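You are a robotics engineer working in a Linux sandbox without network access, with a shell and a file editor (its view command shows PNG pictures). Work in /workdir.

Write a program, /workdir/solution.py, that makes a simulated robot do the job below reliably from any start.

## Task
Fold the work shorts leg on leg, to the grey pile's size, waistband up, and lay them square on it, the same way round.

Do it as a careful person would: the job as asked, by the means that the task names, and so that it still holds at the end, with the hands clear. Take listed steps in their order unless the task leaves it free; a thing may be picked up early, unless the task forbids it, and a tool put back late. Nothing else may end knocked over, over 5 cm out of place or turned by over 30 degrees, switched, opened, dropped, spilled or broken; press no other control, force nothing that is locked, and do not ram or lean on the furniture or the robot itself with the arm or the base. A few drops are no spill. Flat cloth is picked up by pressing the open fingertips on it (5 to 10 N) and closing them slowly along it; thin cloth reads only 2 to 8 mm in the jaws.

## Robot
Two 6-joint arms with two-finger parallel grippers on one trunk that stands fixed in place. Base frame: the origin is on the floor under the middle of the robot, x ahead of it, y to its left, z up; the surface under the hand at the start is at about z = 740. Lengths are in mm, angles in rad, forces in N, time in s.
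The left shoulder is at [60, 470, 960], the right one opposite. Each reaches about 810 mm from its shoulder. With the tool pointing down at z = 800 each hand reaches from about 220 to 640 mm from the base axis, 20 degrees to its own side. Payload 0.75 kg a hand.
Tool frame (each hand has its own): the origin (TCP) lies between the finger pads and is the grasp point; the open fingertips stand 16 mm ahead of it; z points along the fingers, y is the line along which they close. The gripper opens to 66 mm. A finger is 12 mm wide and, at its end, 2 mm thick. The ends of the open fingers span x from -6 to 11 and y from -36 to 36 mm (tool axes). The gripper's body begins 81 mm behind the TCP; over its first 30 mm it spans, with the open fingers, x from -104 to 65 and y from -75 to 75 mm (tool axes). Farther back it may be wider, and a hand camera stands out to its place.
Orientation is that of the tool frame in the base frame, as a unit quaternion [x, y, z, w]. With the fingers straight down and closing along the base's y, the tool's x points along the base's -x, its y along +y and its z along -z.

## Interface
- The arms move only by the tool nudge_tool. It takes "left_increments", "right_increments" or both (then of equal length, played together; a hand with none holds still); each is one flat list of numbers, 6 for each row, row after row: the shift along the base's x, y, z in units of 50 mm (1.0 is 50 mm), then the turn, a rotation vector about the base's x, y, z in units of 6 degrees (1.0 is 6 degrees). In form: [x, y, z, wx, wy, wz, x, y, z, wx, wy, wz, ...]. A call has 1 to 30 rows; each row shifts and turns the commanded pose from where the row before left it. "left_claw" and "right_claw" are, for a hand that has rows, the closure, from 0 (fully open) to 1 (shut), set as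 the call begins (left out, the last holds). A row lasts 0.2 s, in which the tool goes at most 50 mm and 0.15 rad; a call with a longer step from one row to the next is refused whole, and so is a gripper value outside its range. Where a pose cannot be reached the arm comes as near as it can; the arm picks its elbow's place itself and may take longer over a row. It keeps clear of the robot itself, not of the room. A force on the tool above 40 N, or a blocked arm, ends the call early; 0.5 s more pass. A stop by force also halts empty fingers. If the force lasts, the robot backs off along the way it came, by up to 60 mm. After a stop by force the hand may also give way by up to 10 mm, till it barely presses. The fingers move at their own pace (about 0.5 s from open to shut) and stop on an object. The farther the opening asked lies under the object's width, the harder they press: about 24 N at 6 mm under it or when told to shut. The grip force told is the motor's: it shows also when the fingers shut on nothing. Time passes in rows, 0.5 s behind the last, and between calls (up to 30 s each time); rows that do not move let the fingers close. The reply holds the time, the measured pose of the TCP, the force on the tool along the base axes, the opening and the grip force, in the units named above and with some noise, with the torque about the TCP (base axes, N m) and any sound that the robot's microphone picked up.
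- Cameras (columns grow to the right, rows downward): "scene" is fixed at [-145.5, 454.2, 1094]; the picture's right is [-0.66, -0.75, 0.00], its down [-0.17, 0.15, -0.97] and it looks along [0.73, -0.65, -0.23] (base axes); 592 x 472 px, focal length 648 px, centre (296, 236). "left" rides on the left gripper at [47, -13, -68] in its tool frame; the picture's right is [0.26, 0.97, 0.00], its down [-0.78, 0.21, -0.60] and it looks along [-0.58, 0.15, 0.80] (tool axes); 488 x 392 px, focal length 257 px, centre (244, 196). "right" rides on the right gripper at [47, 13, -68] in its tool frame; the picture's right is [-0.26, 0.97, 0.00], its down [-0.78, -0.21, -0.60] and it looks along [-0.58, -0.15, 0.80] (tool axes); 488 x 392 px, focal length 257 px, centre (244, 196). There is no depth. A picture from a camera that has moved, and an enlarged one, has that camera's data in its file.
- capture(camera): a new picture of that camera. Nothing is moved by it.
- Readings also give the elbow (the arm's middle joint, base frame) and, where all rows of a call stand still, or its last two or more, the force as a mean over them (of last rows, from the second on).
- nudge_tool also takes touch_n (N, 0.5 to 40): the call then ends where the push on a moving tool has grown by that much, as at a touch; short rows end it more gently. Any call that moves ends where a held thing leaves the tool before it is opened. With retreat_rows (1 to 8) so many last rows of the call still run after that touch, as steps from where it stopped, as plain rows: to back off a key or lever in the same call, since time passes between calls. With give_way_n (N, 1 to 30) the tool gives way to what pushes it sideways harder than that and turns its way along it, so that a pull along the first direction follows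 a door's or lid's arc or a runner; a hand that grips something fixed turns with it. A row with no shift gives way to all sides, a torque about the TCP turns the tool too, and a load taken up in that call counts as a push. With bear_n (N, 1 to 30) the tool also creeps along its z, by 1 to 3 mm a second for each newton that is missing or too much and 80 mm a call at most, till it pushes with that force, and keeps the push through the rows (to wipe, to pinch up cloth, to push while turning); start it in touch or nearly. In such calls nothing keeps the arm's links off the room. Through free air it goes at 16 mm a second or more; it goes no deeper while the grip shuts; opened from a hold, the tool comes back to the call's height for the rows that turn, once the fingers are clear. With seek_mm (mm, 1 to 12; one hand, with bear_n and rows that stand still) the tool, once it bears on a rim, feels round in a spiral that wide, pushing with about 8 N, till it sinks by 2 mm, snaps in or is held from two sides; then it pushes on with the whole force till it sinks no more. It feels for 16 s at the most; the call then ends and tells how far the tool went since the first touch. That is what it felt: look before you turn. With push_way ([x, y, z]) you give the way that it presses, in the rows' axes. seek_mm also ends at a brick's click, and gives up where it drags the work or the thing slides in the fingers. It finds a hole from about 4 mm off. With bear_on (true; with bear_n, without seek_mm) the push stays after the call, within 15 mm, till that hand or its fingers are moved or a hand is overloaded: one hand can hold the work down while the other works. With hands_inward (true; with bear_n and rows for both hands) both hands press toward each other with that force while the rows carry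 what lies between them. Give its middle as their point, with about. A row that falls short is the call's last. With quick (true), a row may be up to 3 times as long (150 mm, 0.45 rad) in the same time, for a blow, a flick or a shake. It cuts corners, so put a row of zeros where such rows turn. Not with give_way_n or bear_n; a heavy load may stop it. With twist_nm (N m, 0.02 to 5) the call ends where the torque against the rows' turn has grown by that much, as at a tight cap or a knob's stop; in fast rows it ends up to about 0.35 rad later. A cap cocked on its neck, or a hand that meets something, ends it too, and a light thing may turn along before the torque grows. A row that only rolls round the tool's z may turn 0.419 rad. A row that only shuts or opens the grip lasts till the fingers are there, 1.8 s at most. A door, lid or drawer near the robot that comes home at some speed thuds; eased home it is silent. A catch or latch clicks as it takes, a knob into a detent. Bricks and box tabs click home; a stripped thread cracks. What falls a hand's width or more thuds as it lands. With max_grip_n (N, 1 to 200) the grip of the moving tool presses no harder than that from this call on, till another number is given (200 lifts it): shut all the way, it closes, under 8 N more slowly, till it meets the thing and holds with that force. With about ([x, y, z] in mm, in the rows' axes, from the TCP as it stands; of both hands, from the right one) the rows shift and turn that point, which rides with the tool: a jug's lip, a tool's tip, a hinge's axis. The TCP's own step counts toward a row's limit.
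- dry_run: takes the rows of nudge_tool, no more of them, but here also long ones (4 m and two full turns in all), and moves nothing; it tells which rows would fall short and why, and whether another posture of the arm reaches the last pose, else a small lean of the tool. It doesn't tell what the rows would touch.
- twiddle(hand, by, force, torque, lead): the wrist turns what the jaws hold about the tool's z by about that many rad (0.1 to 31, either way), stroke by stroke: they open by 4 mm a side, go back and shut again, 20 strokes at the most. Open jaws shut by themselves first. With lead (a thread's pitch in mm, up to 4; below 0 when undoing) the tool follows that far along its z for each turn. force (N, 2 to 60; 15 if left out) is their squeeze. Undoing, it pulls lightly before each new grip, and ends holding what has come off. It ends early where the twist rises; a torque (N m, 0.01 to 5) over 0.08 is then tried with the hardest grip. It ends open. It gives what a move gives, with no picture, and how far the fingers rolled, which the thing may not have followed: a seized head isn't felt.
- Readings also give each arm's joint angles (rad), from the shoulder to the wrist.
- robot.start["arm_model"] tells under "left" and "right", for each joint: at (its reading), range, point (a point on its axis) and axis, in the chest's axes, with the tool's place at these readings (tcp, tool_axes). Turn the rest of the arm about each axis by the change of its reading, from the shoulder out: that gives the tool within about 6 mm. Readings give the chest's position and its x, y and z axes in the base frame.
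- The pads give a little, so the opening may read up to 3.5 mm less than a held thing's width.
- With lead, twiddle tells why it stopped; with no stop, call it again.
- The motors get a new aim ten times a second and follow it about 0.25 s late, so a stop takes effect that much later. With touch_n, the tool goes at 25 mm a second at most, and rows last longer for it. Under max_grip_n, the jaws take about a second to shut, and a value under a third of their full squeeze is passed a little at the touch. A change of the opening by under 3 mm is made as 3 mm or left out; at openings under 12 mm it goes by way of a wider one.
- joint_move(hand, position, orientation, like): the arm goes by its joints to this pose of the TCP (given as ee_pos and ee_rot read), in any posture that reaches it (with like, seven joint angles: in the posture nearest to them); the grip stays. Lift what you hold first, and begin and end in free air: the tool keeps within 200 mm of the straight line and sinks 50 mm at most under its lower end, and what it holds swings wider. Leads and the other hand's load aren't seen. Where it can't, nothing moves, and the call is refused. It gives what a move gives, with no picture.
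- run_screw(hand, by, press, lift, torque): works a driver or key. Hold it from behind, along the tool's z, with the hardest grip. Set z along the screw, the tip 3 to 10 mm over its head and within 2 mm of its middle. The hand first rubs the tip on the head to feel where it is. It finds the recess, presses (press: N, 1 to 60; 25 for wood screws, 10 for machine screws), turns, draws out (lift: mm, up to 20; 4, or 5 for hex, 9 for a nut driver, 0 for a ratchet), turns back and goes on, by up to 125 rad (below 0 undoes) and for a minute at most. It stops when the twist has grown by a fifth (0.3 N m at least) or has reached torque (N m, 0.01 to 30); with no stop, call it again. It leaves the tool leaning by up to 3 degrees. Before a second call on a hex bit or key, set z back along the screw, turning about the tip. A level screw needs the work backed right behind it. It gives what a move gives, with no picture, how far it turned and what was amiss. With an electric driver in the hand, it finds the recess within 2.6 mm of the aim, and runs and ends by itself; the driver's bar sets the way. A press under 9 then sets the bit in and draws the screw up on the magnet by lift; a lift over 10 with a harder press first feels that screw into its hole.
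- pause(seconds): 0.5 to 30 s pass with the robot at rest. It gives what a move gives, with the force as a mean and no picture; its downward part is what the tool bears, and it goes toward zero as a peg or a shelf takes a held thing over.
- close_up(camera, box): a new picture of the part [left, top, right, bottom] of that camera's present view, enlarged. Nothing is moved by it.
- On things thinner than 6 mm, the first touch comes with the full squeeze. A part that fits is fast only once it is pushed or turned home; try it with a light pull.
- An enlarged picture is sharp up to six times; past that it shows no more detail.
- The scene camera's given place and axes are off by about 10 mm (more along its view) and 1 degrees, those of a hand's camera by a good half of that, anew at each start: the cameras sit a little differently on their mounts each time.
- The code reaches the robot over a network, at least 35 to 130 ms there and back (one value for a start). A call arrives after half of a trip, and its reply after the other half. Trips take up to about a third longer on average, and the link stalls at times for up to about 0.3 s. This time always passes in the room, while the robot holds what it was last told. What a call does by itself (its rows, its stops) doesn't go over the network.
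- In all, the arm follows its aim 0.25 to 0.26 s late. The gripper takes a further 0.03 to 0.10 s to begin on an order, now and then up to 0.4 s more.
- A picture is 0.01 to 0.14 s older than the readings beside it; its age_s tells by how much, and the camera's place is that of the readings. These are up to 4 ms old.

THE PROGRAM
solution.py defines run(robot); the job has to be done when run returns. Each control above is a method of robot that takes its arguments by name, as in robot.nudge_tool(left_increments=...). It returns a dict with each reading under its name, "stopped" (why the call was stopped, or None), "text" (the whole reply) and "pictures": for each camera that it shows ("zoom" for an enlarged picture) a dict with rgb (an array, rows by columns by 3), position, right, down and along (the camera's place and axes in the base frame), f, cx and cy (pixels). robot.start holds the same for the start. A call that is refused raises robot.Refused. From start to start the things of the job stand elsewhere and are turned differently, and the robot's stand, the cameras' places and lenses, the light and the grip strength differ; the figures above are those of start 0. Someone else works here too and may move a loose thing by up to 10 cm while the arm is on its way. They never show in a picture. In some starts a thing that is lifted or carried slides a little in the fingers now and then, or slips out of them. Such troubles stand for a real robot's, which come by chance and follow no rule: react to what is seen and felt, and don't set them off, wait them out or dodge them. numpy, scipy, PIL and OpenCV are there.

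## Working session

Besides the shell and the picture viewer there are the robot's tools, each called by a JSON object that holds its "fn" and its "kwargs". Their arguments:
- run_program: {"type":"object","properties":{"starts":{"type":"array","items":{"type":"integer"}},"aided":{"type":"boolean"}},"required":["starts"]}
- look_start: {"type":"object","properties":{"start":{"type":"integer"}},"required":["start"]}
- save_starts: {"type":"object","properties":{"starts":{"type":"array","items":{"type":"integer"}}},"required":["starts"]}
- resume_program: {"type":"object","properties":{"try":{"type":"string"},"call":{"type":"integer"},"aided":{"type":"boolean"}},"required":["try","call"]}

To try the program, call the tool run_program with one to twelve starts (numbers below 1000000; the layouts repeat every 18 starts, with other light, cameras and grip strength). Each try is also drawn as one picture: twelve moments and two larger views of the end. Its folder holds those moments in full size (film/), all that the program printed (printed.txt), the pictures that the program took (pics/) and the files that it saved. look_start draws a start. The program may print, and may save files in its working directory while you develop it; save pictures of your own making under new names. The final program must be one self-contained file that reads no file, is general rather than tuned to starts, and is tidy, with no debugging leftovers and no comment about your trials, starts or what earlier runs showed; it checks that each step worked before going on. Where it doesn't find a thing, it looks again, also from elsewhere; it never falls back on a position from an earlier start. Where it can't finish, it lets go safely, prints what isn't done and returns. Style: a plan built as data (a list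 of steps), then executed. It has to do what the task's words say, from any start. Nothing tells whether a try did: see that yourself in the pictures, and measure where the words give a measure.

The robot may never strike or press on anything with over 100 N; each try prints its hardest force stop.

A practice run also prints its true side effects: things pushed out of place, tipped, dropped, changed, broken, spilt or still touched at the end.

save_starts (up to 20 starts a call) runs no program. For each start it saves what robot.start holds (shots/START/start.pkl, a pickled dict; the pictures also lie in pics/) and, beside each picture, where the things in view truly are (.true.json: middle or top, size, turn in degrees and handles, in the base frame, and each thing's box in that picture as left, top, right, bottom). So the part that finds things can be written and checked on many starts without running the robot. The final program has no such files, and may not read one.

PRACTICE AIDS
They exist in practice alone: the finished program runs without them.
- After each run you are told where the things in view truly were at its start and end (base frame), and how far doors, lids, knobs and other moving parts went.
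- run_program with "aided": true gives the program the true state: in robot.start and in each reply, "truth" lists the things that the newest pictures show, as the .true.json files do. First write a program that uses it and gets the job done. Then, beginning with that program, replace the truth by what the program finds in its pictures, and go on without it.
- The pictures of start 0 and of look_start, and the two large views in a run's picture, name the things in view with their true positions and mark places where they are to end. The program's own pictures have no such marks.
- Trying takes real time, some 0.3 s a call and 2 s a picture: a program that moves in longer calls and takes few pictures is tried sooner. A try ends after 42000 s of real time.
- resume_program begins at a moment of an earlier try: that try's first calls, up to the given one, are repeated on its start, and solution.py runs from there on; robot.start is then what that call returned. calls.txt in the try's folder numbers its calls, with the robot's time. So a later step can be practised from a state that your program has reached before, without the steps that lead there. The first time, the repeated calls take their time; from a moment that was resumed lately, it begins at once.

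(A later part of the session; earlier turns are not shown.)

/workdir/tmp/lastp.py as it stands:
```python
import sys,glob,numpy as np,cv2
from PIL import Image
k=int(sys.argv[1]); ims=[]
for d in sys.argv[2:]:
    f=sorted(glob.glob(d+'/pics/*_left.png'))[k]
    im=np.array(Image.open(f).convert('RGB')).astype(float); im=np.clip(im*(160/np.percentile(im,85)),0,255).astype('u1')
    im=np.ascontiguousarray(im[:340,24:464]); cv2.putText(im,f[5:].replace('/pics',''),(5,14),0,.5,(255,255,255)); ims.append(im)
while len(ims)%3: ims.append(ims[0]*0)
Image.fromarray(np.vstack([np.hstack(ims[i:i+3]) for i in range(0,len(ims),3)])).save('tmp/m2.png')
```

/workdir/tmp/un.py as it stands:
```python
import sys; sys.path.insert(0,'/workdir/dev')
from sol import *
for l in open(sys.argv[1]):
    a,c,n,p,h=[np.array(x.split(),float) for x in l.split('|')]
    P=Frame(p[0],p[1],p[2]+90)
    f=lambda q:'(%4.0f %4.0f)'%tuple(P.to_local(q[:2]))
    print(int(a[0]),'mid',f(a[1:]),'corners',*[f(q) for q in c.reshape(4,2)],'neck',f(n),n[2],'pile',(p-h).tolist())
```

{"fn": "run_program", "kwargs": {"starts": [365,366,367,368,369,370,371,372,373,374,375,376]}}

```text
start 365: the program ran to its end; ended at 332 s after 206 calls; force stops 0; side effects: none; picture: runs/093_start365/film.png
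truly, at the start (base frame, mm): work shorts middle [473.0, 50.0, 743.0], its own corners (two of the hem, then the upper outer ends) [[235.0, -267.0, 746.0], [235.0, 367.0, 746.0], [715.0, 248.0, 747.0], [714.0, -145.0, 750.0]], the middle of its top edge [715.0, 50.0, 743.0], 100% lying open; scrap tray middle [330.0, -370.0, 756.0], turned -90.0 degrees; folded shorts middle [403.0, 530.0, 764.0], turned -87.0 degrees; folded shorts middle [396.0, 535.0, 748.0], turned -89.0 degrees; worn gear middle [355.0, -510.0, 782.0], turned -90.0 degrees; ratchet cover middle [355.0, -523.0, 780.0], turned -90.0 degrees
truly, at the end (base frame, mm): work shorts middle [388.0, 555.0, 783.0], its own corners (two of the hem, then the upper outer ends) [[514.0, 412.0, 779.0], [527.0, 458.0, 786.0], [543.0, 542.0, 774.0], [546.0, 536.0, 786.0]], the middle of its top edge [489.0, 722.0, 791.0], 31% lying open; worn gear middle [355.0, -510.0, 782.0], turned -90.0 degrees; ratchet cover middle [355.0, -523.0, 780.0], turned -90.0 degrees; scrap tray middle [330.0, -370.0, 756.0], turned -90.0 degrees; folded shorts middle [401.0, 534.0, 764.0], turned -73.0 degrees; worn pawl middle [355.0, -542.0, 778.0], turned -90.0 degrees; folded shorts middle [396.0, 533.0, 748.0], turned -73.0 degrees; new gear middle [550.0, -480.0, 765.0], turned -70.0 degrees; new pawl middle [519.0, -569.0, 761.0], turned -55.0 degrees

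start 366: the program ran to its end; ended at 364 s after 221 calls; force stops 0; side effects: none; picture: runs/093_start366/film.png
truly, at the start (base frame, mm): work shorts middle [423.0, 100.0, 743.0], its own corners (two of the hem, then the upper outer ends) [[185.0, -217.0, 746.0], [185.0, 417.0, 746.0], [665.0, 298.0, 747.0], [664.0, -95.0, 750.0]], the middle of its top edge [665.0, 100.0, 743.0], 100% lying open; scrap tray middle [280.0, -320.0, 756.0], turned -90.0 degrees; folded shorts middle [335.0, 610.0, 764.0], turned -88.0 degrees; folded shorts middle [329.0, 616.0, 748.0], turned -91.0 degrees
truly, at the end (base frame, mm): work shorts middle [333.0, 624.0, 783.0], its own corners (two of the hem, then the upper outer ends) [[381.0, 443.0, 774.0], [421.0, 473.0, 783.0], [462.0, 557.0, 773.0], [483.0, 562.0, 791.0]], the middle of its top edge [483.0, 755.0, 778.0], 31% lying open; ratchet cover middle [305.0, -473.0, 780.0], turned -90.0 degrees; worn gear middle [305.0, -460.0, 782.0], turned -90.0 degrees; worn pawl middle [305.0, -492.0, 778.0], turned -90.0 degrees; scrap tray middle [280.0, -320.0, 756.0], turned -90.0 degrees; folded shorts middle [356.0, 606.0, 764.0], turned -89.0 degrees; new gear middle [500.0, -430.0, 765.0], turned -70.0 degrees; new pawl middle [469.0, -519.0, 761.0], turned -55.0 degrees; leaflet middle [708.0, -520.0, 873.0], turned -90.0 degrees

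start 367: the program ran to its end; ended at 322 s after 204 calls; force stops 0; side effects: none; picture: runs/093_start367/film.png
truly, at the start (base frame, mm): work shorts middle [473.0, -50.0, 743.0], its own corners (two of the hem, then the upper outer ends) [[235.0, -367.0, 746.0], [235.0, 267.0, 746.0], [715.0, 148.0, 747.0], [714.0, -245.0, 750.0]], the middle of its top edge [715.0, -50.0, 743.0], 100% lying open; folded shorts middle [415.0, 436.0, 764.0], turned -84.0 degrees; folded shorts middle [408.0, 441.0, 748.0], turned -86.0 degrees; scrap tray middle [330.0, -470.0, 756.0], turned -90.0 degrees
truly, at the end (base frame, mm): work shorts middle [391.0, 455.0, 782.0], its own corners (two of the hem, then the upper outer ends) [[516.0, 321.0, 782.0], [530.0, 358.0, 787.0], [547.0, 448.0, 775.0], [554.0, 450.0, 791.0]], the middle of its top edge [485.0, 631.0, 778.0], 31% lying open; folded shorts middle [411.0, 433.0, 764.0], turned -69.0 degrees; scrap tray middle [330.0, -470.0, 756.0], turned -90.0 degrees; folded shorts middle [406.0, 429.0, 748.0], turned -70.0 degrees; worn gear middle [355.0, -610.0, 782.0], turned -90.0 degrees; ratchet cover middle [355.0, -623.0, 780.0], turned -90.0 degrees; worn pawl middle [355.0, -642.0, 778.0], turned -90.0 degrees; new gear middle [550.0, -580.0, 765.0], turned -70.0 degrees

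start 368: the program ran to its end; ended at 323 s after 204 calls; force stops 0; side effects: none; picture: runs/093_start368/film.png
truly, at the start (base frame, mm): work shorts middle [423.0, 0.0, 743.0], its own corners (two of the hem, then the upper outer ends) [[185.0, -317.0, 746.0], [185.0, 317.0, 746.0], [665.0, 198.0, 747.0], [664.0, -195.0, 750.0]], the middle of its top edge [665.0, 0.0, 743.0], 100% lying open; scrap tray middle [280.0, -420.0, 756.0], turned -90.0 degrees
truly, at the end (base frame, mm): work shorts middle [340.0, 507.0, 783.0], its own corners (two of the hem, then the upper outer ends) [[438.0, 354.0, 776.0], [463.0, 367.0, 782.0], [485.0, 470.0, 773.0], [501.0, 470.0, 789.0]], the middle of its top edge [468.0, 659.0, 786.0], 31% lying open; folded shorts middle [370.0, 487.0, 764.0], turned -76.0 degrees; folded shorts middle [366.0, 481.0, 748.0], turned -77.0 degrees; scrap tray middle [280.0, -420.0, 756.0], turned -90.0 degrees; worn gear middle [305.0, -560.0, 782.0], turned -90.0 degrees; ratchet cover middle [305.0, -573.0, 780.0], turned -90.0 degrees; worn pawl middle [305.0, -592.0, 778.0], turned -90.0 degrees; new gear middle [500.0, -530.0, 765.0], turned -70.0 degrees

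start 369: the program ran to its end; ended at 341 s after 207 calls; force stops 0; side effects: none; picture: runs/093_start369/film.png
truly, at the start (base frame, mm): work shorts middle [473.0, -50.0, 743.0], its own corners (two of the hem, then the upper outer ends) [[235.0, -367.0, 746.0], [235.0, 267.0, 746.0], [715.0, 148.0, 747.0], [714.0, -245.0, 750.0]], the middle of its top edge [715.0, -50.0, 743.0], 100% lying open; scrap tray middle [330.0, -470.0, 756.0], turned -90.0 degrees; folded shorts middle [381.0, 453.0, 764.0], turned -88.0 degrees; worn gear middle [355.0, -610.0, 782.0], turned -90.0 degrees
truly, at the end (base frame, mm): work shorts middle [366.0, 493.0, 783.0], its own corners (two of the hem, then the upper outer ends) [[472.0, 345.0, 778.0], [494.0, 374.0, 784.0], [523.0, 477.0, 770.0], [527.0, 467.0, 792.0]], the middle of its top edge [480.0, 652.0, 777.0], 31% lying open; folded shorts middle [384.0, 462.0, 764.0], turned -75.0 degrees; folded shorts middle [379.0, 460.0, 748.0], turned -75.0 degrees; scrap tray middle [330.0, -470.0, 756.0], turned -90.0 degrees; worn gear middle [355.0, -610.0, 782.0], turned -90.0 degrees; ratchet cover middle [355.0, -623.0, 780.0], turned -90.0 degrees; worn pawl middle [355.0, -642.0, 778.0], turned -90.0 degrees; new gear middle [550.0, -580.0, 765.0], turned -70.0 degrees; new pawl middle [519.0, -669.0, 761.0], turned -55.0 degrees

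start 370: the program ran to its end; ended at 364 s after 206 calls; force stops 0; side effects: none; picture: runs/093_start370/film.png
truly, at the start (base frame, mm): work shorts middle [423.0, 0.0, 743.0], its own corners (two of the hem, then the upper outer ends) [[185.0, -317.0, 746.0], [185.0, 317.0, 746.0], [665.0, 198.0, 747.0], [664.0, -195.0, 750.0]], the middle of its top edge [665.0, 0.0, 743.0], 100% lying open; scrap tray middle [280.0, -420.0, 756.0], turned -90.0 degrees
truly, at the end (base frame, mm): work shorts middle [349.0, 521.0, 785.0], its own corners (two of the hem, then the upper outer ends) [[418.0, 358.0, 774.0], [463.0, 381.0, 784.0], [478.0, 474.0, 773.0], [507.0, 480.0, 787.0]], the middle of its top edge [480.0, 667.0, 777.0], 30% lying open; folded shorts middle [369.0, 496.0, 764.0], turned -81.0 degrees; folded shorts middle [365.0, 494.0, 748.0], turned -82.0 degrees; scrap tray middle [280.0, -420.0, 756.0], turned -90.0 degrees; worn gear middle [305.0, -560.0, 782.0], turned -90.0 degrees; ratchet cover middle [305.0, -573.0, 780.0], turned -90.0 degrees; worn pawl middle [305.0, -592.0, 778.0], turned -90.0 degrees; new gear middle [500.0, -530.0, 765.0], turned -70.0 degrees

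start 371: the program ran to its end; ended at 334 s after 205 calls; force stops 0; side effects: none; picture: runs/093_start371/film.png
truly, at the start (base frame, mm): work shorts middle [423.0, 0.0, 743.0], its own corners (two of the hem, then the upper outer ends) [[185.0, -317.0, 746.0], [185.0, 317.0, 746.0], [665.0, 198.0, 747.0], [664.0, -195.0, 750.0]], the middle of its top edge [665.0, 0.0, 743.0], 100% lying open; scrap tray middle [280.0, -420.0, 756.0], turned -90.0 degrees
truly, at the end (base frame, mm): work shorts middle [339.0, 515.0, 783.0], its own corners (two of the hem, then the upper outer ends) [[414.0, 347.0, 774.0], [445.0, 386.0, 783.0], [496.0, 492.0, 771.0], [495.0, 473.0, 800.0]], the middle of its top edge [467.0, 663.0, 799.0], 32% lying open; folded shorts middle [358.0, 495.0, 764.0], turned -80.0 degrees; folded shorts middle [353.0, 494.0, 748.0], turned -80.0 degrees; scrap tray middle [280.0, -420.0, 756.0], turned -90.0 degrees; worn gear middle [305.0, -560.0, 782.0], turned -90.0 degrees; ratchet cover middle [305.0, -573.0, 780.0], turned -90.0 degrees; worn pawl middle [305.0, -592.0, 778.0], turned -90.0 degrees; new gear middle [500.0, -530.0, 765.0], turned -70.0 degrees

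start 372: the program ran to its end; ended at 367 s after 234 calls; force stops 0; side effects: none; picture: runs/093_start372/film.png
truly, at the start (base frame, mm): work shorts middle [423.0, -50.0, 743.0], its own corners (two of the hem, then the upper outer ends) [[185.0, -367.0, 746.0], [185.0, 267.0, 746.0], [665.0, 148.0, 747.0], [664.0, -245.0, 750.0]], the middle of its top edge [665.0, -50.0, 743.0], 100% lying open; scrap tray middle [280.0, -470.0, 756.0], turned -90.0 degrees
truly, at the end (base frame, mm): work shorts middle [545.0, -155.0, 748.0], its own corners (two of the hem, then the upper outer ends) [[490.0, -397.0, 755.0], [367.0, -366.0, 742.0], [765.0, -107.0, 742.0], [765.0, -97.0, 761.0]], the middle of its top edge [672.0, 60.0, 749.0], 48% lying open; folded shorts middle [376.0, 438.0, 764.0], turned -79.0 degrees; folded shorts middle [370.0, 435.0, 748.0], turned -80.0 degrees; scrap tray middle [280.0, -470.0, 756.0], turned -90.0 degrees; worn gear middle [305.0, -610.0, 782.0], turned -90.0 degrees; ratchet cover middle [305.0, -623.0, 780.0], turned -90.0 degrees; worn pawl middle [305.0, -642.0, 778.0], turned -90.0 degrees; new pawl middle [469.0, -669.0, 761.0], turned -55.0 degrees
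Stopped: the fold line could not be pinched. Not done: take the second fold line; lay the shorts on the pile; pat the fold flat; check the stack; put the pile back

start 373: the program ran to its end; ended at 352 s after 216 calls; force stops 3, the hardest at 40 N; side effects: none; picture: runs/093_start373/film.png
truly, at the start (base frame, mm): work shorts middle [423.0, 0.0, 743.0], its own corners (two of the hem, then the upper outer ends) [[185.0, -317.0, 746.0], [185.0, 317.0, 746.0], [665.0, 198.0, 747.0], [664.0, -195.0, 750.0]], the middle of its top edge [665.0, 0.0, 743.0], 100% lying open; scrap tray middle [280.0, -420.0, 756.0], turned -90.0 degrees
truly, at the end (base frame, mm): work shorts middle [337.0, 504.0, 784.0], its own corners (two of the hem, then the upper outer ends) [[423.0, 334.0, 773.0], [475.0, 401.0, 784.0], [495.0, 500.0, 767.0], [499.0, 473.0, 778.0]], the middle of its top edge [454.0, 659.0, 782.0], 32% lying open; folded shorts middle [353.0, 480.0, 764.0], turned -77.0 degrees; folded shorts middle [350.0, 478.0, 748.0], turned -78.0 degrees; scrap tray middle [280.0, -420.0, 756.0], turned -90.0 degrees; worn gear middle [305.0, -560.0, 782.0], turned -90.0 degrees; ratchet cover middle [305.0, -573.0, 780.0], turned -90.0 degrees; worn pawl middle [305.0, -592.0, 778.0], turned -90.0 degrees; new gear middle [500.0, -530.0, 765.0], turned -70.0 degrees

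start 374: the program ran to its end; ended at 323 s after 206 calls; force stops 0; side effects: none; picture: runs/093_start374/film.png
truly, at the start (base frame, mm): work shorts middle [473.0, -50.0, 743.0], its own corners (two of the hem, then the upper outer ends) [[235.0, -367.0, 746.0], [235.0, 267.0, 746.0], [715.0, 148.0, 747.0], [714.0, -245.0, 750.0]], the middle of its top edge [715.0, -50.0, 743.0], 100% lying open; folded shorts middle [398.0, 431.0, 764.0], turned -86.0 degrees; folded shorts middle [392.0, 436.0, 748.0], turned -88.0 degrees; scrap tray middle [330.0, -470.0, 756.0], turned -90.0 degrees
truly, at the end (base frame, mm): work shorts middle [377.0, 454.0, 782.0], its own corners (two of the hem, then the upper outer ends) [[492.0, 331.0, 777.0], [494.0, 350.0, 791.0], [551.0, 438.0, 771.0], [546.0, 429.0, 791.0]], the middle of its top edge [498.0, 617.0, 791.0], 31% lying open; folded shorts middle [395.0, 432.0, 764.0], turned -71.0 degrees; folded shorts middle [389.0, 428.0, 748.0], turned -71.0 degrees; scrap tray middle [330.0, -470.0, 756.0], turned -90.0 degrees; worn gear middle [355.0, -610.0, 782.0], turned -90.0 degrees; ratchet cover middle [355.0, -623.0, 780.0], turned -90.0 degrees; worn pawl middle [355.0, -642.0, 778.0], turned -90.0 degrees; new gear middle [550.0, -580.0, 765.0], turned -70.0 degrees

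start 375: the program ran to its end; ended at 338 s after 209 calls; force stops 0; side effects: none; picture: runs/093_start375/film.png
truly, at the start (base frame, mm): work shorts middle [423.0, 0.0, 743.0], its own corners (two of the hem, then the upper outer ends) [[185.0, -317.0, 746.0], [185.0, 317.0, 746.0], [665.0, 198.0, 747.0], [664.0, -195.0, 750.0]], the middle of its top edge [665.0, 0.0, 743.0], 100% lying open; scrap tray middle [280.0, -420.0, 756.0], turned -90.0 degrees; folded shorts middle [427.0, 501.0, 764.0], turned -84.0 degrees; folded shorts middle [421.0, 506.0, 748.0], turned -87.0 degrees; new gear middle [500.0, -530.0, 765.0], turned -70.0 degrees
truly, at the end (base frame, mm): work shorts middle [422.0, 518.0, 782.0], its own corners (two of the hem, then the upper outer ends) [[554.0, 397.0, 786.0], [570.0, 436.0, 784.0], [578.0, 508.0, 772.0], [582.0, 500.0, 789.0]], the middle of its top edge [517.0, 685.0, 786.0], 31% lying open; scrap tray middle [280.0, -420.0, 756.0], turned -90.0 degrees; folded shorts middle [438.0, 493.0, 764.0], turned -70.0 degrees; folded shorts middle [431.0, 489.0, 748.0], turned -71.0 degrees; worn gear middle [305.0, -560.0, 782.0], turned -90.0 degrees; ratchet cover middle [305.0, -573.0, 780.0], turned -90.0 degrees; worn pawl middle [305.0, -592.0, 778.0], turned -90.0 degrees; new gear middle [500.0, -530.0, 765.0], turned -70.0 degrees

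start 376: the program ran to its end; ended at 354 s after 207 calls; force stops 0; side effects: none; picture: runs/093_start376/film.png
truly, at the start (base frame, mm): work shorts middle [473.0, -50.0, 743.0], its own corners (two of the hem, then the upper outer ends) [[235.0, -367.0, 746.0], [235.0, 267.0, 746.0], [715.0, 148.0, 747.0], [714.0, -245.0, 750.0]], the middle of its top edge [715.0, -50.0, 743.0], 100% lying open; scrap tray middle [330.0, -470.0, 756.0], turned -90.0 degrees; folded shorts middle [422.0, 450.0, 764.0], turned -87.0 degrees; folded shorts middle [416.0, 455.0, 748.0], turned -90.0 degrees
truly, at the end (base frame, mm): work shorts middle [402.0, 490.0, 781.0], its own corners (two of the hem, then the upper outer ends) [[507.0, 343.0, 774.0], [528.0, 379.0, 786.0], [560.0, 454.0, 777.0], [562.0, 459.0, 794.0]], the middle of its top edge [526.0, 643.0, 775.0], 31% lying open; folded shorts middle [427.0, 459.0, 764.0], turned -74.0 degrees; scrap tray middle [330.0, -470.0, 756.0], turned -90.0 degrees; folded shorts middle [421.0, 457.0, 748.0], turned -75.0 degrees; worn gear middle [355.0, -610.0, 782.0], turned -90.0 degrees; ratchet cover middle [355.0, -623.0, 780.0], turned -90.0 degrees; worn pawl middle [355.0, -642.0, 778.0], turned -90.0 degrees; new gear middle [550.0, -580.0, 765.0], turned -70.0 degrees
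```

```bash
cd /workdir && cat > tmp/un093.txt <<'E'
365 388 555 783 | 514 412 527 458 543 542 546 536 | 489 722 791 | 401 534 -73 | 403 530 -87
366 333 624 783 | 381 443 421 473 462 557 483 562 | 483 755 778 | 356 606 -89 | 335 610 -88
367 391 455 782 | 516 321 530 358 547 448 554 450 | 485 631 778 | 411 433 -69 | 415 436 -84
368 340 507 783 | 438 354 463 367 485 470 501 470 | 468 659 786 | 370 487 -76 | 341 487 -87
369 366 493 783 | 472 345 494 374 523 477 527 467 | 480 652 777 | 384 462 -75 | 381 453 -88
370 349 521 785 | 418 358 463 381 478 474 507 480 | 480 667 777 | 369 496 -81 | 370 494 -94
371 339 515 783 | 414 347 445 386 496 492 495 473 | 467 663 799 | 358 495 -80 | 357 505 -90
373 337 504 784 | 423 334 475 401 495 500 499 473 | 454 659 782 | 353 480 -77 | 336 491 -88
374 377 454 782 | 492 331 494 350 551 438 546 429 | 498 617 791 | 395 432 -71 | 398 431 -86
375 422 518 782 | 554 397 570 436 578 508 582 500 | 517 685 786 | 438 493 -70 | 427 501 -84
376 402 490 781 | 507 343 528 379 560 454 562 459 | 526 643 775 | 427 459 -74 | 422 450 -87
E
python3 tmp/un.py tmp/un093.txt; python3 tmp/lastp.py -1 runs/093_*; python3 -c "
import cv2,numpy as np,glob
f=sorted(glob.glob('runs/093_start372/pics/*.png'))[14:]
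print([x.split('/')[-1][:-4] for x in f])
ims=[]
for x in f[:24]:
    im=cv2.resize(cv2.imread(x),(325,261),interpolation=cv2.INTER_AREA); im=(255*(im/255)**.75).astype('u1'); cv2.putText(im,x.split('/')[-1][:-4],(5,15),0,.5,(0,255,255)); ims.append(im)
while len(ims)%6: ims.append(ims[0]*0)
cv2.imwrite('tmp/m1.png',np.vstack([np.hstack(ims[i:i+6]) for i in range(0,len(ims),6)]))"
```

```text
365 mid (  -6   24) corners (  72 -150) (  98 -110) ( 138  -34) ( 139  -40) neck ( 139  154) 791.0 pile [-2.0, 4.0, 14.0]
366 mid ( -23   18) corners (  22 -163) (  63 -134) ( 105  -51) ( 126  -46) neck ( 130  147) 778.0 pile [21.0, -4.0, -1.0]
367 mid ( -11   28) corners (  58 -142) (  84 -113) ( 132  -35) ( 140  -35) neck ( 140  158) 778.0 pile [-4.0, -3.0, 15.0]
368 mid ( -24   27) corners (  34 -146) (  61 -139) ( 107  -44) ( 123  -48) neck ( 137  143) 786.0 pile [29.0, 0.0, 11.0]
369 mid (  -9   35) corners (  55 -136) (  83 -113) ( 138  -21) ( 139  -32) neck ( 142  159) 777.0 pile [3.0, 9.0, 13.0]
370 mid ( -16   28) corners (  27 -144) (  75 -128) ( 104  -39) ( 134  -37) neck ( 136  152) 777.0 pile [-1.0, 2.0, 13.0]
371 mid ( -15   23) corners (  29 -155) (  67 -122) ( 135  -27) ( 131  -45) neck ( 137  147) 799.0 pile [1.0, -10.0, 10.0]
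373 mid ( -10   27) corners (  35 -158) ( 101 -104) ( 143  -12) ( 141  -40) neck ( 139  152) 782.0 pile [17.0, -11.0, 11.0]
374 mid ( -10   27) corners (  59 -127) (  67 -110) ( 149  -45) ( 142  -52) neck ( 158  141) 791.0 pile [-3.0, 1.0, 15.0]
375 mid (  -6   29) corners (  76 -130) ( 105  -99) ( 137  -34) ( 138  -43) neck ( 140  153) 786.0 pile [11.0, -8.0, 14.0]
376 mid ( -15   37) corners (  45 -134) (  75 -105) ( 126  -41) ( 130  -37) neck ( 146  150) 775.0 pile [5.0, 9.0, 13.0]
['031_left', '040_left', '069_left', '071_left', '073_left', '078_left', '114_right', '116_right', '118_right', '133_right', '136_left', '138_left', '141_left', '149_left', '151_left', '160_left', '163_right', '167_right', '189_right', '191_right', '195_right', '217_right', '219_right', '222_right', '247_left', '258_left', '260_left', '269_left']
```

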